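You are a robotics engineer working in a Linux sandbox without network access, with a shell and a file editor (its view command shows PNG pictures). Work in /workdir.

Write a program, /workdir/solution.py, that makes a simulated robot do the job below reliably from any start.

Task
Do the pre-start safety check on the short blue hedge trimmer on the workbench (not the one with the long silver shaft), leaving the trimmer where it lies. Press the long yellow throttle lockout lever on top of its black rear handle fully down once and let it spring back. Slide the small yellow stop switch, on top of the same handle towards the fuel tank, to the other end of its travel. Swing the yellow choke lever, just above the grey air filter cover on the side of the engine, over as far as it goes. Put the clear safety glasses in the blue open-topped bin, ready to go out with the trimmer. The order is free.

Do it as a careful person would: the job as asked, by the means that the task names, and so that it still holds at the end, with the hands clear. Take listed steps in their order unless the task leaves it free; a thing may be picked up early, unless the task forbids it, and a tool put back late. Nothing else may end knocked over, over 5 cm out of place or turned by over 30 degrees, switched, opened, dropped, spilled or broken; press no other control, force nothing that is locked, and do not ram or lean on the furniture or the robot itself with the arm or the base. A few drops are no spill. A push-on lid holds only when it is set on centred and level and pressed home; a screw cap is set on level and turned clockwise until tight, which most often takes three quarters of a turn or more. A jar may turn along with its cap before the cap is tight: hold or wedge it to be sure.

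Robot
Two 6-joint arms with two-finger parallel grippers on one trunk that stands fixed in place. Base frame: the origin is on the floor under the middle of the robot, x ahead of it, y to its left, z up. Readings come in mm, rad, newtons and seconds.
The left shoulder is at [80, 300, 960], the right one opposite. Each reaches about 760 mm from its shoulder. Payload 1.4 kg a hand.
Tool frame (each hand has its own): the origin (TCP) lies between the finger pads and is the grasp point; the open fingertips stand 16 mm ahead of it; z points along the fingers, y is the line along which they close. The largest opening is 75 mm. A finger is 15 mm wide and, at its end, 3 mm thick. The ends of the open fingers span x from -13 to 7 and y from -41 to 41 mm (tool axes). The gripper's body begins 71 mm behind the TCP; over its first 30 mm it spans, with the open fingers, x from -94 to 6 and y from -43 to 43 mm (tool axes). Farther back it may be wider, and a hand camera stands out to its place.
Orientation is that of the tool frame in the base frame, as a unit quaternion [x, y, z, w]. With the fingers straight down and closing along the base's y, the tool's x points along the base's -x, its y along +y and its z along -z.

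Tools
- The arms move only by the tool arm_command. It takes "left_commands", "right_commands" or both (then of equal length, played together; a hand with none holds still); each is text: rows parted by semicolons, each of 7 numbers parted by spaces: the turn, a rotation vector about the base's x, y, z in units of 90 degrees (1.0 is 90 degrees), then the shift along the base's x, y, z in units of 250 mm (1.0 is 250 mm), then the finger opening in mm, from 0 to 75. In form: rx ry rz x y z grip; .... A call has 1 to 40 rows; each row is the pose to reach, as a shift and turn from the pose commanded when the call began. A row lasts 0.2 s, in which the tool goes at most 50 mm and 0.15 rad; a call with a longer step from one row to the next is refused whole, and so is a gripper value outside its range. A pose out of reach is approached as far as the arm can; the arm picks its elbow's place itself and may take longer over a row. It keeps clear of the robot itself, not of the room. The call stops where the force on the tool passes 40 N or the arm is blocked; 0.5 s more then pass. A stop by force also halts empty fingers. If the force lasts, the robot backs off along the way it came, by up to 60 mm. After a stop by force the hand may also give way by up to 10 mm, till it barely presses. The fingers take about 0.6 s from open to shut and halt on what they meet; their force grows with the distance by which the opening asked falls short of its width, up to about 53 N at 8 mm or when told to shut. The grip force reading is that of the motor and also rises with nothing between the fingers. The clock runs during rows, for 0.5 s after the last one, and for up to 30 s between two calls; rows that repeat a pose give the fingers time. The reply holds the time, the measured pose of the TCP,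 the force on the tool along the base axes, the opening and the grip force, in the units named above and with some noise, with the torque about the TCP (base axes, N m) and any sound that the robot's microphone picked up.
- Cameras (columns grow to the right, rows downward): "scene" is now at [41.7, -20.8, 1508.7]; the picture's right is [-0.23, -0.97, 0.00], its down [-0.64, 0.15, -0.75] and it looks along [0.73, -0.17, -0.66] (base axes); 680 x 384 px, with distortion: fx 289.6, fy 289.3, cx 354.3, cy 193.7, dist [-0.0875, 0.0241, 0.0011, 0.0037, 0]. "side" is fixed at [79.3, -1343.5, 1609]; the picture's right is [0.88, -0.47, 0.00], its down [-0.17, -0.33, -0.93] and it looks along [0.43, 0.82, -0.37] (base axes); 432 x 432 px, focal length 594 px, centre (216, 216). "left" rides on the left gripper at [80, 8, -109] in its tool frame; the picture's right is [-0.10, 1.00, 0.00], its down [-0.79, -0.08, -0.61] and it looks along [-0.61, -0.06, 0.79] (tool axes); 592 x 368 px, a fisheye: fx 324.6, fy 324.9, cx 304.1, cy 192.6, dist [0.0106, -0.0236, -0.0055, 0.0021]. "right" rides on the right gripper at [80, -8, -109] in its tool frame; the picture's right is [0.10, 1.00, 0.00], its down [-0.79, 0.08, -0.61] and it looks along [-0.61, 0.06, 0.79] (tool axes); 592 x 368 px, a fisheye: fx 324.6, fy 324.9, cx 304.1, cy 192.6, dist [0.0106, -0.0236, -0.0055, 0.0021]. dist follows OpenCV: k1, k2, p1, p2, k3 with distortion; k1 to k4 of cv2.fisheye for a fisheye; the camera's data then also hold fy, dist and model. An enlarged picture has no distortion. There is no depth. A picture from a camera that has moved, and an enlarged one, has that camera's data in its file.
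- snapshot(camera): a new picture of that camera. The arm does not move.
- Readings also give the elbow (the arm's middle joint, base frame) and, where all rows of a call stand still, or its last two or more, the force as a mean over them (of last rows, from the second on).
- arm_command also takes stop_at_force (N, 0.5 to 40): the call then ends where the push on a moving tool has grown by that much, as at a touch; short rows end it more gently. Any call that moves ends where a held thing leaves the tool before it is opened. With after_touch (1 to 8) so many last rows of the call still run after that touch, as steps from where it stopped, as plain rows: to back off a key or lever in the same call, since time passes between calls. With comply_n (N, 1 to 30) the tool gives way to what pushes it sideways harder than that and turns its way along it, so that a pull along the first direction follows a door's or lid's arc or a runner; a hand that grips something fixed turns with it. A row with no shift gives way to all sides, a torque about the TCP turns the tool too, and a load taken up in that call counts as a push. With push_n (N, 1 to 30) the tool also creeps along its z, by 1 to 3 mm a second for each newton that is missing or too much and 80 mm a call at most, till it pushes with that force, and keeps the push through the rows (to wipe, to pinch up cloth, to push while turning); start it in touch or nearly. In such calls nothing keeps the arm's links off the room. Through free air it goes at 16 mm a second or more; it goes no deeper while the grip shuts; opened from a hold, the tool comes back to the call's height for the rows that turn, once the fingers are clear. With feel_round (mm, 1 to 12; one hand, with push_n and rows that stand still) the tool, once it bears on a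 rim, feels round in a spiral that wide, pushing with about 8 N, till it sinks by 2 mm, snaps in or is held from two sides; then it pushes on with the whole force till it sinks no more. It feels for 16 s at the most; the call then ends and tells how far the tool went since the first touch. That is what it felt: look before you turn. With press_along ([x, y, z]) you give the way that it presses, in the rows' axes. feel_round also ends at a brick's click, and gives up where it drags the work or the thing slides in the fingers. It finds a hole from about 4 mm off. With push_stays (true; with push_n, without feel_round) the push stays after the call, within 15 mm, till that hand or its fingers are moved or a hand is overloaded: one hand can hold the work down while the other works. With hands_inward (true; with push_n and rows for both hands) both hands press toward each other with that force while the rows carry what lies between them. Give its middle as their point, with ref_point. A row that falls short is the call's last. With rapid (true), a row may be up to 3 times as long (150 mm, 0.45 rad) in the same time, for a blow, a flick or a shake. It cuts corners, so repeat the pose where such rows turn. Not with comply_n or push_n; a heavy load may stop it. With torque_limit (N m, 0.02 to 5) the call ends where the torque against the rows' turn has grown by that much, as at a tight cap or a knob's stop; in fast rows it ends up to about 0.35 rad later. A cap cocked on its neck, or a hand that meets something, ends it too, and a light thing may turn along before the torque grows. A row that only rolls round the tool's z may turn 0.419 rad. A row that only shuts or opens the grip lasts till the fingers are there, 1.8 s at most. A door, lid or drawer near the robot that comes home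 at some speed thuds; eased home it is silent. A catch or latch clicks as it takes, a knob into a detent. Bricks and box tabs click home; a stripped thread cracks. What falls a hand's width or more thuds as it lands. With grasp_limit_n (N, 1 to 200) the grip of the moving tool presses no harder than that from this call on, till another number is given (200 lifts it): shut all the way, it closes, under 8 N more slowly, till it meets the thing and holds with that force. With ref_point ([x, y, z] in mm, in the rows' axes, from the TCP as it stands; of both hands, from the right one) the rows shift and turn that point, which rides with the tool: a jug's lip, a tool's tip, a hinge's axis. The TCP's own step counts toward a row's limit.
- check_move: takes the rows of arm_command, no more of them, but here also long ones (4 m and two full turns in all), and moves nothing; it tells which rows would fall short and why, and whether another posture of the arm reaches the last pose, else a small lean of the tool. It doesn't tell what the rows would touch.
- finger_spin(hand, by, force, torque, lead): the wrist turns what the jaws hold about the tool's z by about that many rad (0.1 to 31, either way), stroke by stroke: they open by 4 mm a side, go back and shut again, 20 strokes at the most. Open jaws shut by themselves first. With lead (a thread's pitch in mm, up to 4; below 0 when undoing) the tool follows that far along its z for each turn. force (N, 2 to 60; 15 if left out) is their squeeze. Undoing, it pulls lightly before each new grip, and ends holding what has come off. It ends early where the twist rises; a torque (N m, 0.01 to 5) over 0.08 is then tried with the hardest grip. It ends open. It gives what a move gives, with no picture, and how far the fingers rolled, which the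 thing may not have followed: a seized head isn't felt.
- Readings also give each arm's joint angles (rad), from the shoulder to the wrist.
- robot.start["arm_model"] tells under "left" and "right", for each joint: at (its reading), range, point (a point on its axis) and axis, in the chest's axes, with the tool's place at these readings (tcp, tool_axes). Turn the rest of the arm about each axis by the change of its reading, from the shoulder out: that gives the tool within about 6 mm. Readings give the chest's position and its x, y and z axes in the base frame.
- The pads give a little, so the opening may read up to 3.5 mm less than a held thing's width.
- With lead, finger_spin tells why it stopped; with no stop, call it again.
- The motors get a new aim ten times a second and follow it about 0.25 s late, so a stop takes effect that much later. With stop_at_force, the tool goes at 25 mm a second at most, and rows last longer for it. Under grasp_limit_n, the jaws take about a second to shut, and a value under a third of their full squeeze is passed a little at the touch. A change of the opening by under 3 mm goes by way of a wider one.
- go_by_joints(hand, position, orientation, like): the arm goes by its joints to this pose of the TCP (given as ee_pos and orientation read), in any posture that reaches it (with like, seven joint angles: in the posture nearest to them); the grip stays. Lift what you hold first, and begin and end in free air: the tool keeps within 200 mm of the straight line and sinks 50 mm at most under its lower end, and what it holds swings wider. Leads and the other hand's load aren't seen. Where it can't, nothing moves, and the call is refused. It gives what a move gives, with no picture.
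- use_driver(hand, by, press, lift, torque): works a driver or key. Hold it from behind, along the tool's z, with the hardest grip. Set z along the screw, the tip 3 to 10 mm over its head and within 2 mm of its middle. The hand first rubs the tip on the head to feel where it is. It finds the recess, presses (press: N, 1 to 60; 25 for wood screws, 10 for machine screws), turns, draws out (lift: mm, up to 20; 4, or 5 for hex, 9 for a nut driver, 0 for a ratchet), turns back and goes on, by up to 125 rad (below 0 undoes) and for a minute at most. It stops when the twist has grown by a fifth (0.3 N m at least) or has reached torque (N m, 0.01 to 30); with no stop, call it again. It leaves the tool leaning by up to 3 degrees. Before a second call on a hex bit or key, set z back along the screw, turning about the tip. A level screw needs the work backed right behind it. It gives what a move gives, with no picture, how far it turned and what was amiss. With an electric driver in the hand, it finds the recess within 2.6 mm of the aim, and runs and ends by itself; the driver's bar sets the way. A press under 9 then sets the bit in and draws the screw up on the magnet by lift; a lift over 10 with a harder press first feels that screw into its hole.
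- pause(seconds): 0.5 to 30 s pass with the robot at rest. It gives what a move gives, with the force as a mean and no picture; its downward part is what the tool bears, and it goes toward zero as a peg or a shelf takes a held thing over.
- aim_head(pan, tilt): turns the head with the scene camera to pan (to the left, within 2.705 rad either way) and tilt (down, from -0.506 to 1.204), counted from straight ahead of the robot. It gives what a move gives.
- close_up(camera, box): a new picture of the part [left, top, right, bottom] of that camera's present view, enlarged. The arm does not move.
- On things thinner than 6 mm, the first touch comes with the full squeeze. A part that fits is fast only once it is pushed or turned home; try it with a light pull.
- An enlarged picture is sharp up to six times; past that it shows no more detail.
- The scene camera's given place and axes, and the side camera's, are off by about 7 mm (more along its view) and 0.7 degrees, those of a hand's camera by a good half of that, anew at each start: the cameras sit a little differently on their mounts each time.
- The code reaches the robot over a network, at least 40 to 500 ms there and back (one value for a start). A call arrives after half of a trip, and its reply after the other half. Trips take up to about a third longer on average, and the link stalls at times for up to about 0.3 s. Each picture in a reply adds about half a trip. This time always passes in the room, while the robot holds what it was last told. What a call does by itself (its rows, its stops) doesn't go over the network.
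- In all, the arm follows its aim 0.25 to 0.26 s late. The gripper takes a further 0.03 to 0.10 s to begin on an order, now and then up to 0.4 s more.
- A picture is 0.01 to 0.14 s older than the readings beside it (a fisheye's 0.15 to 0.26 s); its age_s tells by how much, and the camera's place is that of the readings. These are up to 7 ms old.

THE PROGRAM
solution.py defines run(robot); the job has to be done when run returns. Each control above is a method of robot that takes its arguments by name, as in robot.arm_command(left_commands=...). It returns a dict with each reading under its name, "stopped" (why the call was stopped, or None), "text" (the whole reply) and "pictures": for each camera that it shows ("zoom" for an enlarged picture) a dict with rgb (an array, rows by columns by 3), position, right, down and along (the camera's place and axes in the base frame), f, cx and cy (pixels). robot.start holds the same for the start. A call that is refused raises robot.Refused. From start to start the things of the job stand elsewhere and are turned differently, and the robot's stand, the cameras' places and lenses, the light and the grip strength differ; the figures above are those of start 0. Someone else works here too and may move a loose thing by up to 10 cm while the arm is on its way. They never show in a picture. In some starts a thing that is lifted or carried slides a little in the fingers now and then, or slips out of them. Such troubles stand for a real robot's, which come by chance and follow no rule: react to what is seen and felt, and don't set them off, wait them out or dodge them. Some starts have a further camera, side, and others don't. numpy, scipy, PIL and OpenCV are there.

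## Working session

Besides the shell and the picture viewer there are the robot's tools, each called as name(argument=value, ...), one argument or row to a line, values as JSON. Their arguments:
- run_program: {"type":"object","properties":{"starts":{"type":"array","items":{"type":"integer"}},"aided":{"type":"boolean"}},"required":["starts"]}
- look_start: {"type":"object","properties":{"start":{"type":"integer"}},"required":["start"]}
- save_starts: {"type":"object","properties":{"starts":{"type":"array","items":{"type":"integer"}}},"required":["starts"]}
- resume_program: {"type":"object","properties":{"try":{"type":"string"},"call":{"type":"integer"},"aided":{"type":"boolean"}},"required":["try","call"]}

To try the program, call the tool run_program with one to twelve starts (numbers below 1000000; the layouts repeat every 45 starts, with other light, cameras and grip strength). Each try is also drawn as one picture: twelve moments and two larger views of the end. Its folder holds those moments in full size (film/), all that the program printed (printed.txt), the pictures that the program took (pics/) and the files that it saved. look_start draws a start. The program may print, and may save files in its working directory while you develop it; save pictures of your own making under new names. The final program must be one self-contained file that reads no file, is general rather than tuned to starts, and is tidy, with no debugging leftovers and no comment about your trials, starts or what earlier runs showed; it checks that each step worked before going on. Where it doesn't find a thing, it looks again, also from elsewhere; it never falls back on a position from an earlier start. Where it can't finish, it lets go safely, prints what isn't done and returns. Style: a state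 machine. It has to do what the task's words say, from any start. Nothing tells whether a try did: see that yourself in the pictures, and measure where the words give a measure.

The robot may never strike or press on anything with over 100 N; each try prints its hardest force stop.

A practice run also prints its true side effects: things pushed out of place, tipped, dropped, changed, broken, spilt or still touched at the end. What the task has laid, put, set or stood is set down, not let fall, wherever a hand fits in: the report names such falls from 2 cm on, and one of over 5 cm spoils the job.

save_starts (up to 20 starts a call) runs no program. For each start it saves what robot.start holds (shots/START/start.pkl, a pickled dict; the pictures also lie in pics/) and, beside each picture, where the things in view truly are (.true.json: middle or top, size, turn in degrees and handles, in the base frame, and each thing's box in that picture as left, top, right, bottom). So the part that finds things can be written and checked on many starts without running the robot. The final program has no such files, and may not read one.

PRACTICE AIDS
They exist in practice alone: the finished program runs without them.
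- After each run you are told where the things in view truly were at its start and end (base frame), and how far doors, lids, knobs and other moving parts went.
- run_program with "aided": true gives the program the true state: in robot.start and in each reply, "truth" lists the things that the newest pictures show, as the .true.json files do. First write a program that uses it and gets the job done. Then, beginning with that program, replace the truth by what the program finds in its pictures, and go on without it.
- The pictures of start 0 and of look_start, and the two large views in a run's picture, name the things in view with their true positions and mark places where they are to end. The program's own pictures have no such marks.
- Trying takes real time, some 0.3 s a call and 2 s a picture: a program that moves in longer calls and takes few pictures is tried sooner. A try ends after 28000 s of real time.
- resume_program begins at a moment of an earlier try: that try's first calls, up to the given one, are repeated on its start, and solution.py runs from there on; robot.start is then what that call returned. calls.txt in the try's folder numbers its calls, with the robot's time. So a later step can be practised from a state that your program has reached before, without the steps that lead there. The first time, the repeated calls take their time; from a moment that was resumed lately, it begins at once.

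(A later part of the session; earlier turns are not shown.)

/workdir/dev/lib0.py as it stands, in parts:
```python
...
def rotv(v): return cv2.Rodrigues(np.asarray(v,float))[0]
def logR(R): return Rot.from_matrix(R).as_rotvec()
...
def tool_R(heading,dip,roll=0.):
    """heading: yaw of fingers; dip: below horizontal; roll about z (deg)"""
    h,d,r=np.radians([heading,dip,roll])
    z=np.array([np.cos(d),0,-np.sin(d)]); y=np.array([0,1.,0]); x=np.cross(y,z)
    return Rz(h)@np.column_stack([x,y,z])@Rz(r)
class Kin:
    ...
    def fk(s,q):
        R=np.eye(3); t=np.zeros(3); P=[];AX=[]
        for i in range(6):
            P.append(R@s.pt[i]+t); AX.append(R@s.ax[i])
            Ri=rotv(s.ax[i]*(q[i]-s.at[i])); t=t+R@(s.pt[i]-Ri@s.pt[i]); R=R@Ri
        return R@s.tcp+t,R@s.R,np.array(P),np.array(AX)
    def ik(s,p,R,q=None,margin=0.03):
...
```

run_program(
  starts=[17],
)

```text
start 17: the program ran to its end; ended at 25 s after 17 calls; force stops 0; side effects: trimmer lockout was not taken as far as it goes; trimmer choke was not taken as far as it goes; picture: runs/006_start17/film.png
truly, at the start (base frame, mm): short hedge trimmer throttle lockout lever middle [590.0, 246.0, 1046.0], turned to -0.0 degrees (shut 0.0, open 9.0); short hedge trimmer stop switch middle [590.0, 187.0, 1065.0], slid to -0.0 (shut 0.0, open 11.0); short hedge trimmer choke lever middle [528.0, -25.0, 1065.0], turned to 0.0 degrees (shut 0.0, open 45.0); safety glasses middle [431.0, -154.0, 941.0], turned 89.0 degrees; parts bin middle [542.0, -413.0, 982.0], turned -99.0 degrees; safety glasses left temple middle [400.0, -158.0, 947.0], turned to -0.0 degrees (shut 0.0, open 88.0); safety glasses right temple middle [407.0, -149.0, 947.0], turned to -0.0 degrees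 (shut 0.0, open 88.0); short hedge trimmer throttle trigger middle [590.0, 208.0, 1012.0], turned to -0.0 degrees (shut 0.0, open 22.0); short hedge trimmer filter cover knob middle [486.0, -19.0, 1023.0], turned to 0.0 degrees (shut 0.0, open 90.0); short hedge trimmer spark plug boot middle [555.0, -94.0, 1036.0], turned to -0.0 degrees (shut 0.0, open 38.0); short hedge trimmer air filter cover middle [501.0, -19.0, 1024.0], turned to 0.0 degrees (shut 0.0, open 100.0); short hedge trimmer primer bulb middle [532.0, 34.0, 995.0], slid to -0.0 (shut 0.0, open 6.0); short hedge trimmer fuel cap middle [590.0, 106.0, 1062.0], turned -90.0 degrees; short hedge trimmer middle [592.0, 62.0, 1024.0], turned -90.0 degrees; short hedge trimmer starter handle middle [545.0, 71.0, 1123.0], slid to -0.0 (shut 0.0, open 450.0)
truly, at the end (base frame, mm): short hedge trimmer throttle lockout lever middle [590.0, 246.0, 1046.0], turned to -0.0 degrees (shut 0.0, open 9.0); short hedge trimmer stop switch middle [590.0, 187.0, 1065.0], slid to -0.0 (shut 0.0, open 11.0); short hedge trimmer choke lever middle [528.0, -25.0, 1065.0], turned to 0.0 degrees (shut 0.0, open 45.0); safety glasses middle [431.0, -154.0, 941.0], turned 89.0 degrees; parts bin middle [542.0, -413.0, 982.0], turned -99.0 degrees; short hedge trimmer filter cover knob middle [486.0, -19.0, 1023.0], turned to 0.0 degrees (shut 0.0, open 90.0); short hedge trimmer air filter cover middle [501.0, -19.0, 1024.0], turned to 0.0 degrees (shut 0.0, open 100.0); short hedge trimmer spark plug boot middle [555.0, -94.0, 1036.0], turned to -0.0 degrees (shut 0.0, open 38.0); short hedge trimmer primer bulb middle [532.0, 34.0, 995.0], slid to -0.0 (shut 0.0, open 6.0); short hedge trimmer middle [592.0, 62.0, 1024.0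], turned -90.0 degrees; short hedge trimmer starter handle middle [545.0, 71.0, 1123.0], slid to -0.0 (shut 0.0, open 450.0); safety glasses right temple middle [407.0, -149.0, 947.0], turned to -0.0 degrees (shut 0.0, open 88.0); safety glasses left temple middle [400.0, -158.0, 947.0], turned to -0.0 degrees (shut 0.0, open 88.0); short hedge trimmer fuel cap middle [590.0, 106.0, 1062.0], turned -90.0 degrees; short hedge trimmer throttle trigger middle [590.0, 208.0, 1012.0], turned to -0.0 degrees (shut 0.0, open 22.0)
truly, parts that move: short hedge trimmer throttle lockout lever turns from 0 (shut) to 9 (open) degrees: -0 at the start, -0 to -0 on the way, -0 at the end; short hedge trimmer stop switch slides from 0 (shut) to 11 (open) mm: -0 at the start, -0 to -0 on the way, -0 at the end; short hedge trimmer choke lever turns from 0 (shut) to 45 (open) degrees: 0 at the start, 0 to 0 on the way, 0 at the end; safety glasses left temple turns from 0 (shut) to 88 (open) degrees: -0 at the start, -0 to -0 on the way, -0 at the end; safety glasses right temple turns from 0 (shut) to 88 (open) degrees: -0 at the start, -0 to -0 on the way, -0 at the end; short hedge trimmer throttle trigger turns from 0 (shut) to 22 (open) degrees: -0 at the start, -0 to -0 on the way, -0 at the end; short hedge trimmer filter cover knob turns from 0 (shut) to 90 (open) degrees: 0 at the start, 0 to 0 on the way, 0 at the end; short hedge trimmer spark plug boot turns from 0 (shut) to 38 (open) degrees: -0 at the start, -0 to -0 on the way, -0 at the end
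left t 1.6 p [ 306.2  302.9 1034.5] err [ -1.1   0.7 -81.1] [-0.  -0.   0.1] F [-3.  -0.3 -2.8] gap 75.2 0.1 pics []
right t 3.4 p [ 298.3 -244.5 1034.3] err [ -1.2  -0.4 -80.3] [ 0.1 -0.1 -0. ] F [-5.5 -0.5 -4.4] gap 74.8 0.0 pics []
clock: 3.4
left_ee_pos: [306.3, 303.0, 1034.6]
left_orientation: [-0.001, 1.0, 0.003, 0.004]
left_wrist_force: [-2.6, -0.6, -2.6]
left_wrist_torque: [0.0, -0.01, -0.02]
left_finger_gap: 75.2
left_gripper_force: 0.0
left_joint angles: [-0.007, 0.082, 0.0, 1.52, 1.531, 1.576, -0.005]
left_elbow: [102.0, 298.2, 1225.2]
right_ee_pos: [298.3, -244.5, 1034.3]
right_orientation: [0.0, 1.0, 0.004, 0.003]
right_wrist_force: [-5.5, -0.5, -4.4]
right_wrist_torque: [0.01, -0.06, 0.0]
right_finger_gap: 74.8
right_gripper_force: 0.0
right_joint angles: [0.19, 0.073, 0.0, 1.532, 1.531, 1.564, 0.19]
right_elbow: [96.9, -294.5, 1223.3]
right hand out of reach, approached as far as the arm can: row 4 (row 4: joint 4 at its end (1 is at the shoulder); short by 5.0 mm and 0.0 rad)
right joints allow a turn about the tool's z of: [1.745, -2.269]
chest position: [0.0, -0.1, 960.1]
chest axes: [[1.0, 0.0, 0.0], [0.0, 1.0, 0.0], [0.0, 0.0, 1.0]]
head pan, tilt: [-0.33, 0.606]
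left t 5.5 p [ 470.8  229.2 1062.9] err [  0.8   3.2 -77.1] [ 0.2  0.1 -0.1] F [2.7 1.4 3.2] gap 0.4 42.5 pics []
left t 7.2 p [ 540.3  226.9 1013.9] err [  0.3   0.9 -76.1] [-0.3 -0.3 -0. ] F [-1.  -0.9  0.7] gap 0.4 42.6 pics []
left t 9.2 p [ 540.6  227.  1014. ] err [  0.6   1.  -76. ] [-0.3 -0.4  0.1] F [-1.9 -0.9  0.7] gap 30.2 0.0 pics []
left t 11.2 p [ 392.5  307.3 1088.7] err [  2.5   1.3 -81.3] [-0.2 -0.1 -0.1] F [ 0.8 -1.7 -1.5] gap 0.1 43.7 pics []
right t 13.3 p [ 430.2  -45.5 1061.2] err [  0.2  -1.5 -78.8] [ 0.7  0.2 -0.1] F [0.8 1.  1.9] gap 0.0 43.8 pics []
right t 14.9 p [ 474.5  -42.1 1023.8] err [ -0.5   1.9 -76.2] [ 0.7 -0.3  0.1] F [2.7 1.9 3.1] gap 0.0 43.1 pics []
right t 18.5 p [ 475.8  -42.7 1034.3] err [  0.8   1.3 -85.7] [-0.8  0.4  0.1] F [5.5 4.3 1.1] gap 0.0 44.0 pics []
right t 24.6 p [ 475.8  -44.4 1039.2] err [  0.8  -0.4 -80.8] [0.5 0.5 0. ] F [0.1 1.3 0.7] gap 0.0 44.0 pics []
```

```bash
cd /workdir; cat > dev/mont.py <<'E'
import sys,glob
from PIL import Image
# usage: mont.py cols scale files...
cols=int(sys.argv[1]); sc=float(sys.argv[2]); fs=sys.argv[3:]
ims=[Image.open(f).convert('RGB') for f in fs]; w=max(i.width for i in ims); h=max(i.height for i in ims)
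W=Image.new('RGB',(w*cols,h*((len(ims)+cols-1)//cols)))
for i,m in enumerate(ims): W.paste(m,((i%cols)*w,(i//cols)*h))
W=W.resize((int(W.width*sc),int(W.height*sc)),Image.LANCZOS); W.save('/workdir/dev/v.png'); print(W.size)
E
ls runs/006_start17 runs/006_start17/pics; python3 dev/mont.py 3 0.8 $(ls runs/006_start17/pics/*.png | grep -v 000_ | sed -n '1p;2p;3p;5p;6p;7p')
```

```text
runs/006_start17:
S.pkl
calls.txt
film
film.png
pics
printed.txt
solution.py

runs/006_start17/pics:
000_left.json
000_left.png
000_right.json
000_right.png
000_scene.json
000_scene.png
000_side.json
000_side.png
005_left.json
005_left.png
007_left.json
007_left.png
009_left.json
009_left.png
013_right.json
013_right.png
015_right.json
015_right.png
018_right.json
018_right.png
021_right.json
021_right.png
(1420, 588)
```

View /workdir/dev/v.png

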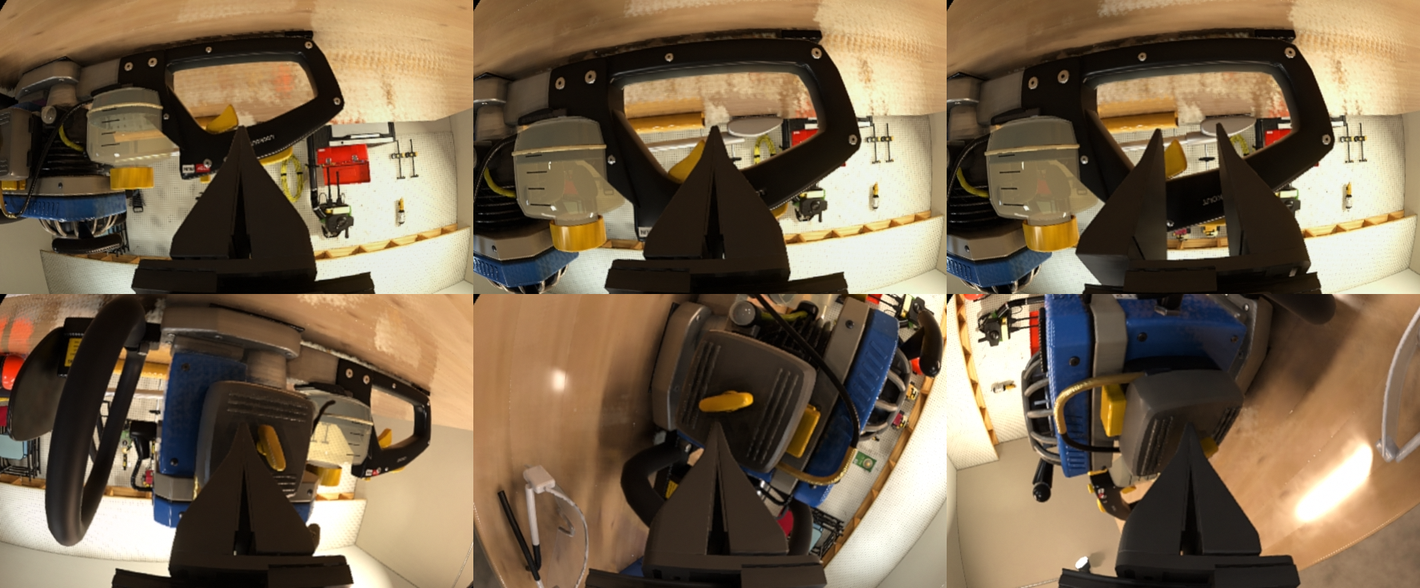

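```bash
cd /workdir; cat > dev/lib1.py <<'E'
CAMP={'left':np.array([80,8,-109.]),'right':np.array([80,-8,-109.])}
class Arm:
    def __init__(s,robot,side,st=None):
        s.robot=robot; s.side=side; s.kin=Kin(st or robot.start,side)
        s.read(robot.start); s.grip=min(75,max(0,s.gap))
    def read(s,r):
        k=s.side+'_'
        s.p=np.array(r[k+'ee_pos'],float); s.R=Rot.from_quat(r[k+'orientation']).as_matrix()
        s.F=np.array(r[k+'wrist_force'],float); s.gap=r[k+'finger_gap']; s.gf=r[k+'gripper_force']; s.q=np.array(r[k+'joint angles'])[s.kin.idx]; s.last=r
    def play(s,poses,g=None,hold=0,**kw):
        """poses: absolute, taken relative to the reading"""
        if g is not None: s.grip=g
        poses=list(poses)+[poses[-1]]*hold
        p0,R0=s.p,s.R
        for i in range(0,len(poses),40):
            part=poses[i:i+40]
            txt=';'.join(' '.join('%.5f'%v for v in np.r_[logR(R@R0.T)/(np.pi/2),(p-p0)/250,s.grip]) for p,R in part)
            r=s.robot.arm_command(**{s.side+'_commands':txt},**kw); s.read(r)
            if r['stopped']: print('STOP',r['stopped']); return r
            if 'out of reach' in r['text']: print([l for l in r['text'].split('\n') if 'out of reach' in l])
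            p0,R0=part[-1]
        return r
    def go(s,p=None,R=None,g=None,step=40,hold=0,quiet=False,**kw):
        p=s.p if p is None else np.array(p,float); R=s.R if R is None else R
        w=logR(R@s.R.T); n=max(1,int(np.ceil(max(np.linalg.norm(p-s.p)/step,np.linalg.norm(w)/.13))))
        r=s.play([(s.p+(p-s.p)*i/n,rotv(w*i/n)@s.R) for i in range(1,n+1)],g,hold,**kw)
        if not quiet: print(s.side,'t',r['clock'],'p',s.p,'err',s.p-p,np.degrees(logR(s.R@R.T)),'F',s.F,'gap',s.gap,s.gf)
        return r
    def goj(s,p,R,g=None):
        q1=s.kin.ik(np.array(p,float),R,s.q)
        if q1 is None: print('no ik',p); return None
        n=1
        while True:
            P=[s.kin.fk(s.q+(q1-s.q)*i/n)[:2] for i in range(n+1)]
            if all(np.linalg.norm(a[0]-b[0])<42 and np.linalg.norm(logR(a[1]@b[1].T))<.135 for a,b in zip(P,P[1:])): break
            n+=1
        s.p,s.R=P[0]
        r=s.play(P[1:],g); print(s.side,'t',r['clock'],'p',s.p,'err',s.p-p,np.degrees(logR(s.R@R.T)),'F',s.F); return r
def rays(c,uv):
    uv=np.asarray(uv,float).reshape(-1,1,2); K=np.array([[c['f'],0,c['cx']],[0,c.get('fy',c['f']),c['cy']],[0,0,1]])
    if c.get('model')=='fisheye': n=cv2.fisheye.undistortPoints(uv,K,np.array(c['dist'],float))
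    else: n=cv2.undistortPoints(uv,K,np.array(c.get('dist',np.zeros(5)),float))
    n=n.reshape(-1,2); d=np.c_[n,np.ones(len(n))]@np.array([c['right'],c['down'],c['along']]); return d/np.linalg.norm(d,axis=1)[:,None]
def proj(c,P):
    X=(np.asarray(P,float).reshape(-1,3)-c['position'])@np.array([c['right'],c['down'],c['along']]).T
    K=np.array([[c['f'],0,c['cx']],[0,c.get('fy',c['f']),c['cy']],[0,0,1]]); z=np.zeros(3)
    if c.get('model')=='fisheye': return cv2.fisheye.projectPoints(X.reshape(-1,1,3),z,z,K,np.array(c['dist'],float))[0].reshape(-1,2)
    return cv2.projectPoints(X,z,z,K,np.array(c.get('dist',np.zeros(5)),float))[0].reshape(-1,2)
def zoom(robot,name,c,P,half):
    u,v=proj(c,P)[0]; h,w=c['rgb'].shape[:2]; hv=half*h/w
    u=np.clip(u,half,w-half); v=np.clip(v,hv,h-hv)
    return robot.close_up(camera=name,box=[int(u-half),int(v-hv),int(u+half),int(v+hv)])['pictures']['zoom']
E
cat > dev/e2.py <<'E'
import pickle
def run(robot):
    L=Arm(robot,'left'); Rr=Arm(robot,'right')
    o=np.array([525,180,920.]); S=[]
    def snap(c):
        r=robot.snapshot(camera=c); S.append(r['pictures'][c]); return S[-1]
    def z(n,c,P,half): S.append(zoom(robot,n,c,P,half))
    ch=o+[-62,-131,145]
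    L.goj([330,380,1150],tool_R(0,45),g=0)
    Rr.goj([330,-300,1150],tool_R(0,45),g=0)
    # gripper shape
    Rr.goj([330,-20,1250],tool_R(80,0,-40),g=0)
    c=snap('scene'); z('scene',c,Rr.p-60*Rr.R[:,2],130); z('scene',c,Rr.p-10*Rr.R[:,2],55)
    Rr.goj([330,-20,1250],tool_R(80,0,50),g=30)
    c=snap('scene'); z('scene',c,Rr.p-60*Rr.R[:,2],130); z('scene',c,Rr.p-10*Rr.R[:,2],55)
    for a,d,R in [(Rr,[-70,-40,40],tool_R(30,30,0)),(Rr,[-70,-10,60],tool_R(30,40,-100)),(Rr,[-60,-30,60],tool_R(20,40,100)),(Rr,[-40,-20,110],tool_R(30,40,110))]:
        if a.goj(ch+d,R,g=75) is None: continue
        c=snap(a.side); z(a.side,c,ch,90)
    Rr.goj([330,-300,1200],tool_R(0,45),g=0)
    for a,d,R in [(L,[-70,20,50],tool_R(-30,40,0)),(L,[-50,0,80],tool_R(-30,45,-110)),(L,[-50,0,80],tool_R(-30,45,110))]:
        if a.goj(ch+d,R,g=75) is None: continue
        c=snap(a.side); z(a.side,c,ch,90)
    pickle.dump(S,open('S.pkl','wb'))
E
cat dev/lib0.py dev/lib1.py dev/e2.py > solution.py
```

```text
(no output)
```

run_program(
  starts=[38],
)

```text
start 38: the program ran to its end; ended at 30 s after 23 calls; force stops 0; side effects: trimmer lockout was not taken as far as it goes; trimmer choke was not taken as far as it goes; picture: runs/007_start38/film.png
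truly, at the start (base frame, mm): short hedge trimmer throttle lockout lever middle [525.0, 320.0, 1046.0], turned to -0.0 degrees (shut 0.0, open 9.0); short hedge trimmer stop switch middle [525.0, 261.0, 1065.0], slid to -0.0 (shut 0.0, open 11.0); short hedge trimmer choke lever middle [463.0, 49.0, 1065.0], turned to 0.0 degrees (shut 0.0, open 45.0); safety glasses middle [435.0, -178.0, 941.0], turned -5.0 degrees; parts bin middle [535.0, -354.0, 982.0], turned 88.0 degrees; short hedge trimmer throttle trigger middle [525.0, 282.0, 1012.0], turned to -0.0 degrees (shut 0.0, open 22.0); short hedge trimmer starter handle middle [480.0, 145.0, 1123.0], slid to -0.0 (shut 0.0, open 450.0); short hedge trimmer fuel cap middle [525.0, 180.0, 1062.0], turned -90.0 degrees; short hedge trimmer filter cover knob middle [421.0, 55.0, 1023.0], turned to 0.0 degrees (shut 0.0, open 90.0); short hedge trimmer air filter cover middle [436.0, 55.0, 1024.0], turned to 0.0 degrees (shut 0.0, open 100.0); short hedge trimmer middle [527.0, 136.0, 1024.0], turned -90.0 degrees; short hedge trimmer spark plug boot middle [490.0, -20.0, 1036.0], turned to -0.0 degrees (shut 0.0, open 38.0); safety glasses right temple middle [441.0, -154.0, 947.0], turned to -0.0 degrees (shut 0.0, open 88.0); safety glasses left temple middle [433.0, -147.0, 947.0], turned to -0.0 degrees (shut 0.0, open 88.0)
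truly, at the end (base frame, mm): short hedge trimmer throttle lockout lever middle [525.0, 320.0, 1046.0], turned to -0.0 degrees (shut 0.0, open 9.0); short hedge trimmer stop switch middle [525.0, 261.0, 1065.0], slid to -0.0 (shut 0.0, open 11.0); short hedge trimmer choke lever middle [463.0, 49.0, 1065.0], turned to 0.0 degrees (shut 0.0, open 45.0); safety glasses middle [435.0, -178.0, 941.0], turned -5.0 degrees; parts bin middle [535.0, -354.0, 982.0], turned 88.0 degrees; short hedge trimmer filter cover knob middle [421.0, 55.0, 1023.0], turned to 0.0 degrees (shut 0.0, open 90.0); short hedge trimmer air filter cover middle [436.0, 55.0, 1024.0], turned to 0.0 degrees (shut 0.0, open 100.0); short hedge trimmer starter handle middle [480.0, 145.0, 1123.0], slid to -0.0 (shut 0.0, open 450.0); short hedge trimmer spark plug boot middle [490.0, -20.0, 1036.0], turned to -0.0 degrees (shut 0.0, open 38.0); short hedge trimmer primer bulb middle [467.0, 108.0, 995.0], slid to -0.0 (shut 0.0, open 6.0); short hedge trimmer middle [527.0, 136.0, 1024.0], turned -90.0 degrees; short hedge trimmer fuel cap middle [525.0, 180.0, 1062.0], turned -90.0 degrees; safety glasses left temple middle [433.0, -147.0, 947.0], turned to -0.0 degrees (shut 0.0, open 88.0); safety glasses right temple middle [441.0, -154.0, 947.0], turned to -0.0 degrees (shut 0.0, open 88.0); short hedge trimmer throttle trigger middle [525.0, 282.0, 1012.0], turned to -0.0 degrees (shut 0.0, open 22.0)
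truly, parts that move: short hedge trimmer throttle lockout lever turns from 0 (shut) to 9 (open) degrees: -0 at the start, -0 to -0 on the way, -0 at the end; short hedge trimmer stop switch slides from 0 (shut) to 11 (open) mm: -0 at the start, -0 to -0 on the way, -0 at the end; short hedge trimmer choke lever turns from 0 (shut) to 45 (open) degrees: 0 at the start, 0 to 0 on the way, 0 at the end; short hedge trimmer throttle trigger turns from 0 (shut) to 22 (open) degrees: -0 at the start, -0 to -0 on the way, -0 at the end; short hedge trimmer starter handle slides from 0 (shut) to 450 (open) mm: -0 at the start, -0 to -0 on the way, -0 at the end; short hedge trimmer filter cover knob turns from 0 (shut) to 90 (open) degrees: 0 at the start, 0 to 0 on the way, 0 at the end; short hedge trimmer air filter cover turns from 0 (shut) to 100 (open) degrees: 0 at the start, 0 to 0 on the way, 0 at the end; short hedge trimmer spark plug boot turns from 0 (shut) to 38 (open) degrees: -0 at the start, -0 to -0 on the way, -0 at the end
left t 2.0 p [ 329.1  377.8 1148.2] err [-0.9 -2.2 -1.8] [-0.3  0.4  0. ] F [3.1 1.7 5.4]
right t 4.0 p [ 328.6 -300.1 1147.1] err [-1.4 -0.1 -2.9] [0.  0.8 0.3] F [ 1.1 -1.6  0.9]
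right t 7.7 p [ 331.9  -21.4 1255.4] err [ 1.9 -1.4  5.4] [0.9 0.1 0. ] F [ 1.4 -0.7  1.8]
right t 11.2 p [ 328.   -18.2 1245.9] err [-2.   1.8 -4.1] [0.4 0.  0. ] F [-4.4 -1.3 -4.9]
right t 14.7 p [ 393.8    7.7 1106. ] err [ 0.8 -1.3  1. ] [ 0.5 -0.1  0.1] F [-3.4 -4.  -5.6]
right t 18.8 p [ 393.    40.3 1127.2] err [0.  1.3 2.2] [0.2 0.  0.1] F [-3.2 -8.  -5.2]
no ik [ 403.   19. 1125.]
no ik [ 423.   29. 1175.]
right t 23.1 p [ 333.3 -299.4 1196.5] err [ 3.3  0.6 -3.5] [-0.7  0.4  0.5] F [2.9 0.9 5.3]
left t 25.7 p [ 392.5   71.2 1121.8] err [-0.5  2.2  6.8] [-0.3 -0.7 -0.2] F [-1.   0.9  1.1]
left t 29.8 p [ 413.6   47.8 1141.5] err [ 0.6 -1.2 -3.5] [ 0.  -0.4 -0.5] F [ 0.4 -0.3  1.8]
no ik [ 413.   49. 1145.]
```

```bash
cd /workdir; ls runs/007_start38/pics/*.png | grep -v 000_ | xargs -n1 basename | tr '\n' ' '; python3 dev/mont.py 2 1 $(ls runs/007_start38/pics/*zoom.png | grep -v 000_ )
```

```text
005_scene.png 006_zoom.png 007_zoom.png 009_scene.png 010_zoom.png 011_zoom.png 013_right.png 014_zoom.png 017_right.png 018_zoom.png 022_left.png 023_zoom.png 025_left.png 026_zoom.png (1360, 2368)
```

View /workdir/dev/v.png

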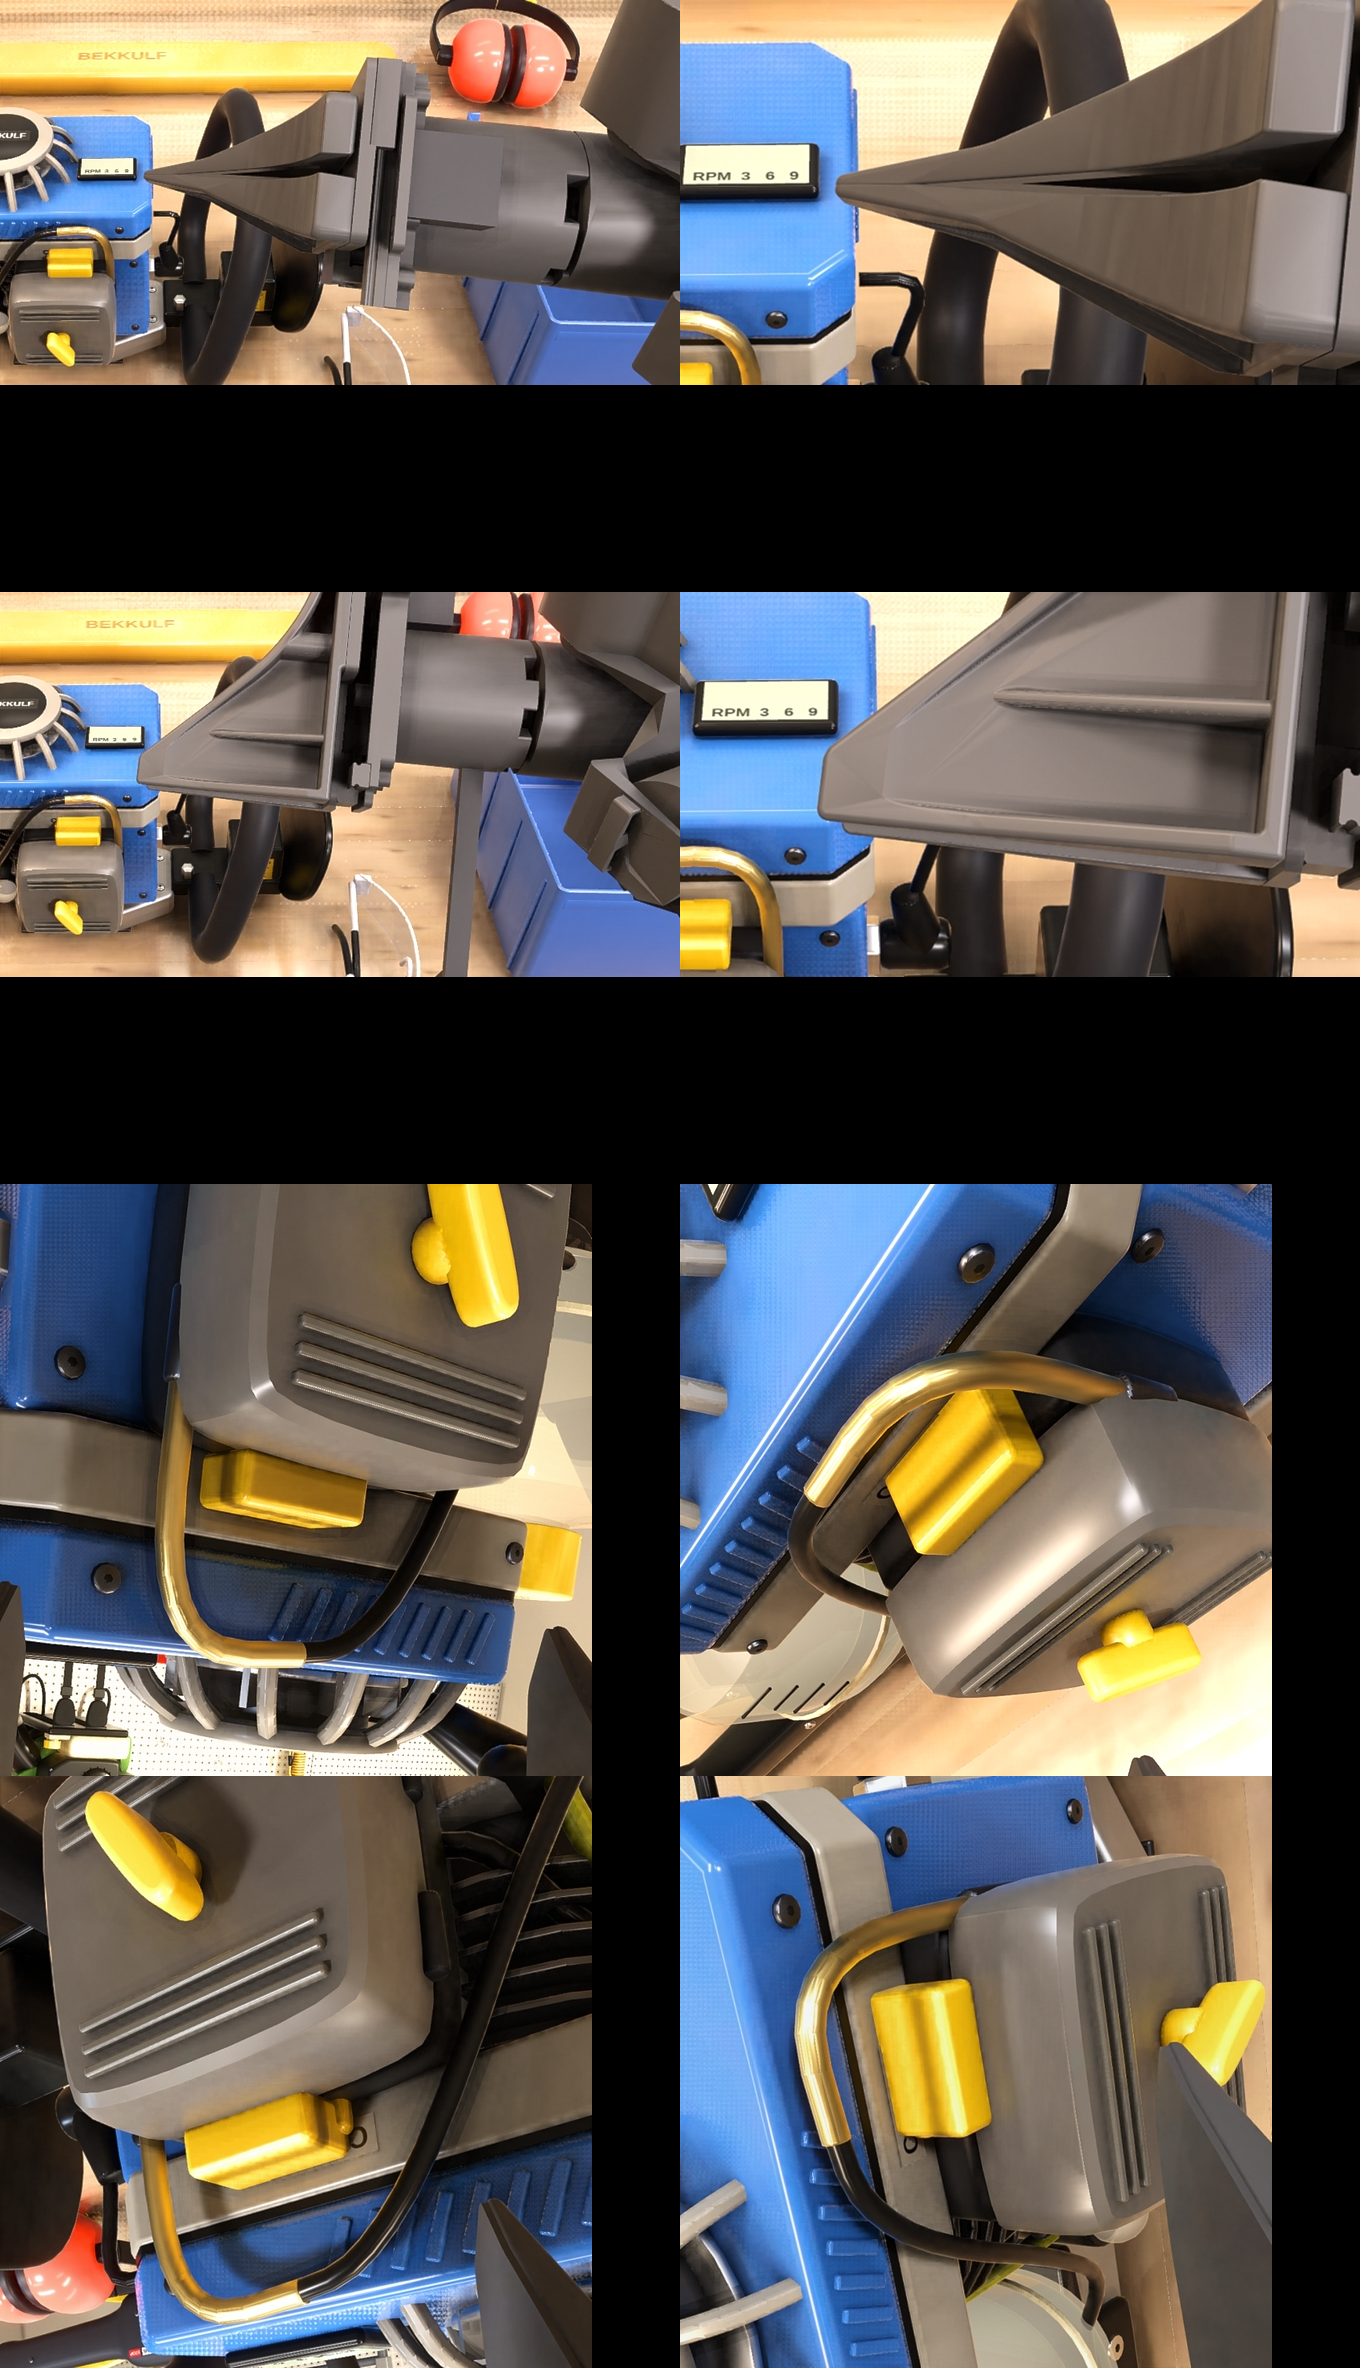

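```bash
cd /workdir; cat > dev/lib2.py <<'E'
def hand_spheres(gap):
    S=[]
    for z,xs,t in [(13,[1],3),(0,[3,-9],3),(-15,[2,-12,-24],6),(-35,[-3,-25,-45],11),(-58,[-8,-35,-60,-80],15)]:
        for x in xs:
            for sg in (-1,1): S.append([x,sg*(gap/2+t),z,t+1])
    for x in (-78,-44,-10):
        for y in (-32,0,32): S.append([x,y,-86,20])
    for z in (-120,-150,-180,-215,-245): S.append([-44,0,z,38])
    S+= [[80,0,-112,26],[45,0,-118,14],[15,0,-118,14]]
    return np.array(S,float)
TBOX=np.array([[-62,62,-170,-30,0,190],[-50,50,-130,-30,0,210],[-80,0,-70,0,170,225],[-112,-55,-168,-82,0,140],[-85,-55,-168,-100,0,185],[-48,48,-40,48,0,153],[-16,16,45,235,0,150],[-125,125,-262,-205,0,212],[-70,70,-310,-170,0,160]],float)
def boxdist(P,B):
    d=np.maximum(B[None,:,0::2]-P[:,None],P[:,None]-B[None,:,1::2]); return (np.linalg.norm(np.maximum(d,0),axis=2)+np.minimum(d.max(2),0)).min(1)
def clearance(kin,q,gap,o,Rt):
    p,R,P,_=kin.fk(q); S=hand_spheres(gap); C=S[:,:3]@R.T+p; r=S[:,3]
    t=np.linspace(0,1,6)[:,None]; C=np.vstack([C,P[2]+t*(P[3]-P[2])]); r=np.r_[r,[40]*6]
    Cl=(C-o)@Rt
    return min((boxdist(Cl,TBOX)-r).min(),(Cl[:,2]-r).min()-45)
E
cat > dev/e3.py <<'E'
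import pickle
def run(robot):
    rng=np.random.default_rng(1)
    A={'left':Arm(robot,'left'),'right':Arm(robot,'right')}
    o=np.array([525,180,920.]); S=[]; Rt=np.eye(3)
    home={'left':([330,380,1200],tool_R(0,40)),'right':([330,-300,1200],tool_R(0,40))}
    for k,a in A.items(): a.goj(*home[k],g=75)
    c=robot.snapshot(camera='scene')['pictures']['scene']
    for P,h in [([0,-40,100],150),([0,130,80],70),([-50,-120,130],60),([0,0,130],60)]: S.append(zoom(robot,'scene',c,o+P,h))
    for side,tgt,n in [('left',[0,110,100],14),('left',[-62,-131,140],12),('right',[-62,-131,140],12),('left',[-30,-10,120],6)]:
        a=A[side]; tg=o+tgt; k=0; tries=0
        while k<n and tries<4000:
            tries+=1
            R=tool_R(rng.uniform(-50,50),rng.uniform(15,65),rng.choice([0,rng.uniform(-115,115)]))
            al=R@np.array([-.61,0,.79]); d=rng.uniform(170,250) if tgt[1]<-100 else rng.uniform(190,280)
            p=tg-al*d-R@CAMP[side]+rng.normal(0,8,3)
            q=a.kin.ik(p,R,a.q)
            if q is None: continue
            if min(clearance(a.kin,a.q+(q-a.q)*t,75,o,Rt) for t in np.linspace(0.1,1,10))<22: continue
            if abs(q[5]-a.q[5])>2: continue
            a.goj(p,R,g=75); k+=1
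            c=robot.snapshot(camera=side)['pictures'][side]; c['side']=side; c['tcp']=a.p; c['R']=a.R; S.append(c)
            u,v=np.clip(proj(c,tg)[0],[150,150],[592-150,368-150]).astype(int).tolist()
            z=robot.close_up(camera=side,box=[u-150,v-150,u+150,v+150])['pictures']['zoom']; z['side']=side; z['parent']=len(S)-1; S.append(z)
        a.go(a.p+[-50,0,30],quiet=True)
        a.goj(*home[side])
    pickle.dump(S,open('S.pkl','wb'))
E
sed -i "s/r=s.play(P\[1:\],g); print(.*); return r/r=s.play(P[1:],g); return r/" dev/lib1.py
cat dev/lib0.py dev/lib1.py dev/lib2.py dev/e3.py > solution.py
```

```text
(no output)
```

run_program(
  starts=[38],
)

```text
start 38: the program ran to its end; ended at 108 s after 111 calls; force stops 0; side effects: trimmer lockout was not taken as far as it goes; trimmer choke was not taken as far as it goes; picture: runs/008_start38/film.png
truly, at the start (base frame, mm): short hedge trimmer throttle lockout lever middle [525.0, 320.0, 1046.0], turned to -0.0 degrees (shut 0.0, open 9.0); short hedge trimmer stop switch middle [525.0, 261.0, 1065.0], slid to -0.0 (shut 0.0, open 11.0); short hedge trimmer choke lever middle [463.0, 49.0, 1065.0], turned to 0.0 degrees (shut 0.0, open 45.0); safety glasses middle [435.0, -178.0, 941.0], turned -5.0 degrees; parts bin middle [535.0, -354.0, 982.0], turned 88.0 degrees; short hedge trimmer throttle trigger middle [525.0, 282.0, 1012.0], turned to -0.0 degrees (shut 0.0, open 22.0); short hedge trimmer starter handle middle [480.0, 145.0, 1123.0], slid to -0.0 (shut 0.0, open 450.0); short hedge trimmer fuel cap middle [525.0, 180.0, 1062.0], turned -90.0 degrees; short hedge trimmer filter cover knob middle [421.0, 55.0, 1023.0], turned to 0.0 degrees (shut 0.0,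 open 90.0); short hedge trimmer air filter cover middle [436.0, 55.0, 1024.0], turned to 0.0 degrees (shut 0.0, open 100.0); short hedge trimmer middle [527.0, 136.0, 1024.0], turned -90.0 degrees; short hedge trimmer spark plug boot middle [490.0, -20.0, 1036.0], turned to -0.0 degrees (shut 0.0, open 38.0); safety glasses right temple middle [441.0, -154.0, 947.0], turned to -0.0 degrees (shut 0.0, open 88.0); safety glasses left temple middle [433.0, -147.0, 947.0], turned to -0.0 degrees (shut 0.0, open 88.0)
truly, at the end (base frame, mm): short hedge trimmer throttle lockout lever middle [525.0, 320.0, 1046.0], turned to -0.0 degrees (shut 0.0, open 9.0); short hedge trimmer stop switch middle [525.0, 261.0, 1065.0], slid to -0.0 (shut 0.0, open 11.0); short hedge trimmer choke lever middle [463.0, 49.0, 1065.0], turned to 0.0 degrees (shut 0.0, open 45.0); safety glasses middle [435.0, -178.0, 941.0], turned -5.0 degrees; parts bin middle [535.0, -354.0, 982.0], turned 88.0 degrees; short hedge trimmer throttle trigger middle [525.0, 282.0, 1012.0], turned to -0.0 degrees (shut 0.0, open 22.0); short hedge trimmer starter handle middle [480.0, 145.0, 1123.0], slid to -0.0 (shut 0.0, open 450.0); short hedge trimmer fuel cap middle [525.0, 180.0, 1062.0], turned -90.0 degrees; safety glasses right temple middle [441.0, -154.0, 947.0], turned to -0.0 degrees (shut 0.0, open 88.0); safety glasses left temple middle [433.0, -147.0, 947.0], turned to -0.0 degrees (shut 0.0, open 88.0); short hedge trimmer primer bulb middle [467.0, 108.0, 995.0], slid to -0.0 (shut 0.0, open 6.0); short hedge trimmer spark plug boot middle [490.0, -20.0, 1036.0], turned to -0.0 degrees (shut 0.0, open 38.0); short hedge trimmer filter cover knob middle [421.0, 55.0, 1023.0], turned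 to 0.0 degrees (shut 0.0, open 90.0); short hedge trimmer air filter cover middle [436.0, 55.0, 1024.0], turned to 0.0 degrees (shut 0.0, open 100.0); short hedge trimmer middle [527.0, 136.0, 1024.0], turned -90.0 degrees
truly, parts that move: short hedge trimmer throttle lockout lever turns from 0 (shut) to 9 (open) degrees: -0 at the start, -0 to -0 on the way, -0 at the end; short hedge trimmer stop switch slides from 0 (shut) to 11 (open) mm: -0 at the start, -0 to -0 on the way, -0 at the end; short hedge trimmer choke lever turns from 0 (shut) to 45 (open) degrees: 0 at the start, 0 to 0 on the way, 0 at the end; short hedge trimmer throttle trigger turns from 0 (shut) to 22 (open) degrees: -0 at the start, -0 to -0 on the way, -0 at the end; short hedge trimmer starter handle slides from 0 (shut) to 450 (open) mm: -0 at the start, -0 to -0 on the way, -0 at the end; short hedge trimmer filter cover knob turns from 0 (shut) to 90 (open) degrees: 0 at the start, 0 to 0 on the way, 0 at the end; short hedge trimmer air filter cover turns from 0 (shut) to 100 (open) degrees: 0 at the start, 0 to 0 on the way, 0 at the end; short hedge trimmer spark plug boot turns from 0 (shut) to 38 (open) degrees: -0 at the start, -0 to -0 on the way, -0 at the end
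```

```bash
cd /workdir; cat > dev/sfm.py <<'E'
import pickle,numpy as np,cv2,sys
from lib0 import *
exec(open('lib1.py').read())
from scipy.optimize import least_squares
from scipy.sparse import lil_matrix
S=pickle.load(open('../runs/008_start38/S.pkl','rb'))
o=np.array([525,180,920.])
print(len(S)); 
for i in (4,5): print({k:v for k,v in S[i].items() if k not in('rgb','R')},S[i]['rgb'].shape)
# one rig per view: fisheye + zoom share a pose
views=[]
for i,c in enumerate(S):
    if i<4:
        if i==0: views.append([])
        views[0].append(i)
    elif 'parent' in c: views[-1].append(i)
    else: views.append([i])
sift=cv2.SIFT_create(contrastThreshold=0.012,edgeThreshold=8)
F=[]
for v in views:
    D=[];Rr=[];W=[]
    for i in v:
        c=S[i]
        g=cv2.cvtColor(c['rgb'],cv2.COLOR_RGB2GRAY); g=(255*(g/255.)**.6).astype(np.uint8)
        kp,de=sift.detectAndCompute(g,None)
        uv=np.array([k.pt for k in kp])-0.25; r=rays(c,uv)
        D.append(np.sqrt(de/de.sum(1)[:,None])); Rr.append(r); W.append(np.full(len(r),c['f']))
    F.append((np.vstack(D).astype(np.float32),np.vstack(Rr),np.concatenate(W),S[v[0]]['position']-o))
print([len(f[0]) for f in F])
M=[]
bf=cv2.BFMatcher()
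for a in range(len(F)):
    for b in range(a+1,len(F)):
        ms=bf.knnMatch(F[a][0],F[b][0],k=3)
        ms=[m[0] for m in ms if m[0].distance<.78*m[2].distance and (m[0].distance<.8*m[1].distance or np.dot(F[b][1][m[0].trainIdx],F[b][1][m[1].trainIdx])>.99995)]
        if len(ms)<8: continue
        ia=np.array([m.queryIdx for m in ms]); ib=np.array([m.trainIdx for m in ms])
        da,db=F[a][1][ia],F[b][1][ib]; w=F[b][3]-F[a][3]
        bb=(da*db).sum(1); den=np.maximum(1-bb*bb,1e-6); s=(da@w-bb*(db@w))/den; t=(bb*(da@w)-db@w)/den
        Pa=F[a][3]+s[:,None]*da; Pb=F[b][3]+t[:,None]*db; P=(Pa+Pb)/2
        ok=(np.linalg.norm(Pa-Pb,axis=1)<15)&(s>60)&(t>60)&(abs(P[:,0])<140)&(abs(P[:,1])<320)&(P[:,2]>5)&(P[:,2]<240)&(bb<.995)
        for x,y,p in zip(ia[ok],ib[ok],P[ok]): M.append((a,x,b,y,*p))
M=np.array(M); print(len(M))
pickle.dump((views,[f[1:] for f in F],M),open('sfm_m.pkl','wb'))
E
cd dev; time python3 sfm.py
```

```text
68
{'position': array([ 317.9,  456.6, 1056.2]), 'right': array([0.7, 0.7, 0.1]), 'down': array([ 0. , -0.2,  1. ]), 'along': array([ 0.7, -0.7, -0.1]), 'f': 324.6, 'cx': 304.1, 'cy': 192.6, 'fy': 324.9, 'dist': array([ 0., -0., -0.,  0.]), 'model': 'fisheye', 'age_s': 0.245, 'side': 'left', 'tcp': array([ 417.7,  368. , 1035.4])} (368, 592, 3)
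{'position': array([ 317.9,  456.8, 1056. ]), 'right': array([0.7, 0.7, 0.1]), 'down': array([ 0. , -0.2,  1. ]), 'along': array([ 0.7, -0.7, -0.1]), 'f': 536.7, 'cx': 261.4, 'cy': 301.9, 'age_s': 0.235, 'side': 'left', 'parent': 4} (592, 592, 3)
[3909, 3412, 3239, 2921, 3927, 3829, 2867, 3648, 4362, 4374, 3332, 3639, 2816, 2305, 3856, 3149, 2827, 3074, 4023, 3096, 3557, 3403, 3662, 4398, 3653, 4707, 3608, 2651, 1603, 2590, 2738, 3047, 2422]
18313
real	0m37.183s
user	1m10.464s
sys	0m0.843s
```

```bash
cd /workdir/dev; cat > sfm2.py <<'E'
import pickle,numpy as np,cv2
from lib0 import *
from scipy.optimize import least_squares
from scipy.sparse import lil_matrix
views,F,M=pickle.load(open('sfm_m.pkl','rb'))
n=len(F); a=M[:,0].astype(int); b=M[:,2].astype(int)
da=np.array([F[i][0][int(j)] for i,j in zip(a,M[:,1])]); db=np.array([F[i][0][int(j)] for i,j in zip(b,M[:,3])])
fa=np.array([F[i][1][int(j)] for i,j in zip(a,M[:,1])]); fb=np.array([F[i][1][int(j)] for i,j in zip(b,M[:,3])])
C0=np.array([f[2] for f in F])
def geo(x,k):
    x=x.reshape(n,6); R=Rot.from_rotvec(x[:,:3]/200).as_matrix(); C=C0+x[:,3:]
    A=np.einsum('nij,nj->ni',R[a[k]],da[k]); B=np.einsum('nij,nj->ni',R[b[k]],db[k]); w=C[b[k]]-C[a[k]]
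    nn=np.cross(A,B); nl=np.linalg.norm(nn,axis=1); d=(nn*w).sum(1)/nl
    bb=(A*B).sum(1); den=1-bb*bb; s=((A*w).sum(1)-bb*(B*w).sum(1))/den; t=(bb*(A*w).sum(1)-(B*w).sum(1))/den
    return d/np.hypot(s/fa[k],t/fb[k]),(C[a[k]]+s[:,None]*A+C[b[k]]+t[:,None]*B)/2
x=np.zeros(n*6)
for sc in (10,4,2,1,.5,.4,.4):
    r,_=geo(x,np.arange(len(a))); k=np.where(abs(r)<sc*4)[0]; w=1/np.sqrt(1+(r[k]/sc)**2)/sc
    J=lil_matrix((len(k)+n*6,n*6),dtype=int)
    for j in range(6): J[np.arange(len(k)),a[k]*6+j]=1; J[np.arange(len(k)),b[k]*6+j]=1
    J[len(k)+np.arange(n*6),np.arange(n*6)]=1
    for it in range(3):
        f=lambda x:np.r_[geo(x,k)[0]*w,x/8]
        from scipy.optimize._numdiff import approx_derivative
        JJ=approx_derivative(f,x,method='2-point',abs_step=1e-4,sparsity=J).tocsr()
        x=x-np.linalg.solve((JJ.T@JJ).toarray(),JJ.T@f(x))
    print(sc,len(k),np.median(abs(geo(x,k)[0])))
r,P=geo(x,np.arange(len(a))); k=abs(r)<.7
X=x.reshape(n,6)
for i in range(n): print(i,np.degrees(X[i,:3]/200),X[i,3:],((a[k]==i)|(b[k]==i)).sum())
pickle.dump((X,P[k]),open('sfm_x.pkl','wb'))
E
time python3 sfm2.py
```

```text
10 18279 1.6958947613910058
4 17422 1.1662621611842943
2 15803 0.8570426318477692
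1 14127 0.640977858840666
0.5 12172 0.48716939326901
0.4 11455 0.4305268100131176
0.4 11493 0.4140200798373479
0 [-0.7 -0.8 -0. ] [-4.7 -2.6  4.4] 127
1 [-2.   0.3 -0.3] [-2.1 -1.7 -3.7] 475
2 [-1.1  0.5  0. ] [ -4.2   0.5 -11.4] 282
3 [-1.1  0.8 -1.4] [-1.2  5.5  1.1] 562
4 [-1.4 -0.7  0.9] [ 2.7 -3.5 -5.1] 616
5 [-1.7 -0.4 -0.3] [-0.8  2.7 -1.1] 752
6 [-1.4  0.3 -0.6] [-6.2  2.4 -1.1] 649
7 [ 0.7  1.5 -0.3] [-1.8  0.3  1.1] 558
8 [-1.3  0.1  0. ] [-3.9 -3.8 -5.7] 610
9 [ 0.3  0.8 -0.1] [-2.  -1.  -3.2] 620
10 [-0.6  0.3 -0.2] [-1.7 -1.3  1.2] 562
11 [-1.3  0.3 -0.5] [-4.2 -2.2 -4.8] 656
12 [-0.3  0.6 -0.4] [-3.2  1.8 -0.2] 619
13 [-1.3  0.6 -0.4] [-3.7 -0.6  1.3] 500
14 [-0.9  0.2 -0.5] [-3.5  1.1 -1.3] 703
15 [ 2.7 -0.2 -0.8] [ 2.7 -0.1  7.1] 239
16 [ 3.2  0.2 -0.9] [4.4 1.9 6.3] 419
17 [2.6 0.1 0. ] [ 5.2 -0.5 -0. ] 436
18 [ 2.9 -0.1  0.3] [ 7.5  0.7 -2.6] 242
19 [ 1.7 -0.7 -0.3] [ 4.4 -0.9 -2.4] 406
20 [ 1.9 -0.5 -0.1] [-0.3 -2.4  0.8] 480
21 [ 2.9  0.5 -0.7] [5.6 2.4 7.5] 527
22 [ 2.1 -0.5 -0.6] [ 2.2  0.3 -0. ] 442
23 [ 3.2 -0.2 -0.5] [5.  2.4 3.3] 524
24 [ 2.2 -0.9 -1.4] [0.9 3.1 2.2] 379
25 [ 3.1  0.3 -0.4] [5.3 2.7 6. ] 252
26 [ 2.6 -0.4 -1.3] [2.6 2.6 3.9] 465
27 [-1.3 -0.5 -1.3] [ 2.9  0.2 -7.3] 555
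28 [ 1.2  0.9 -0.6] [ 0.2 -5.6  8. ] 9
29 [-0.5 -0.3 -0.8] [-2.2 -2.5 -2.8] 600
30 [-0.5 -0.5 -0.4] [-1.8 -0.3 -1.3] 687
31 [ 0.4  0.1 -0.3] [-1.1 -1.2 -1.5] 460
32 [-0.6 -0.3 -1.1] [-2.8 -0.4  1.3] 623
real	0m10.828s
user	0m10.942s
sys	0m0.072s
```

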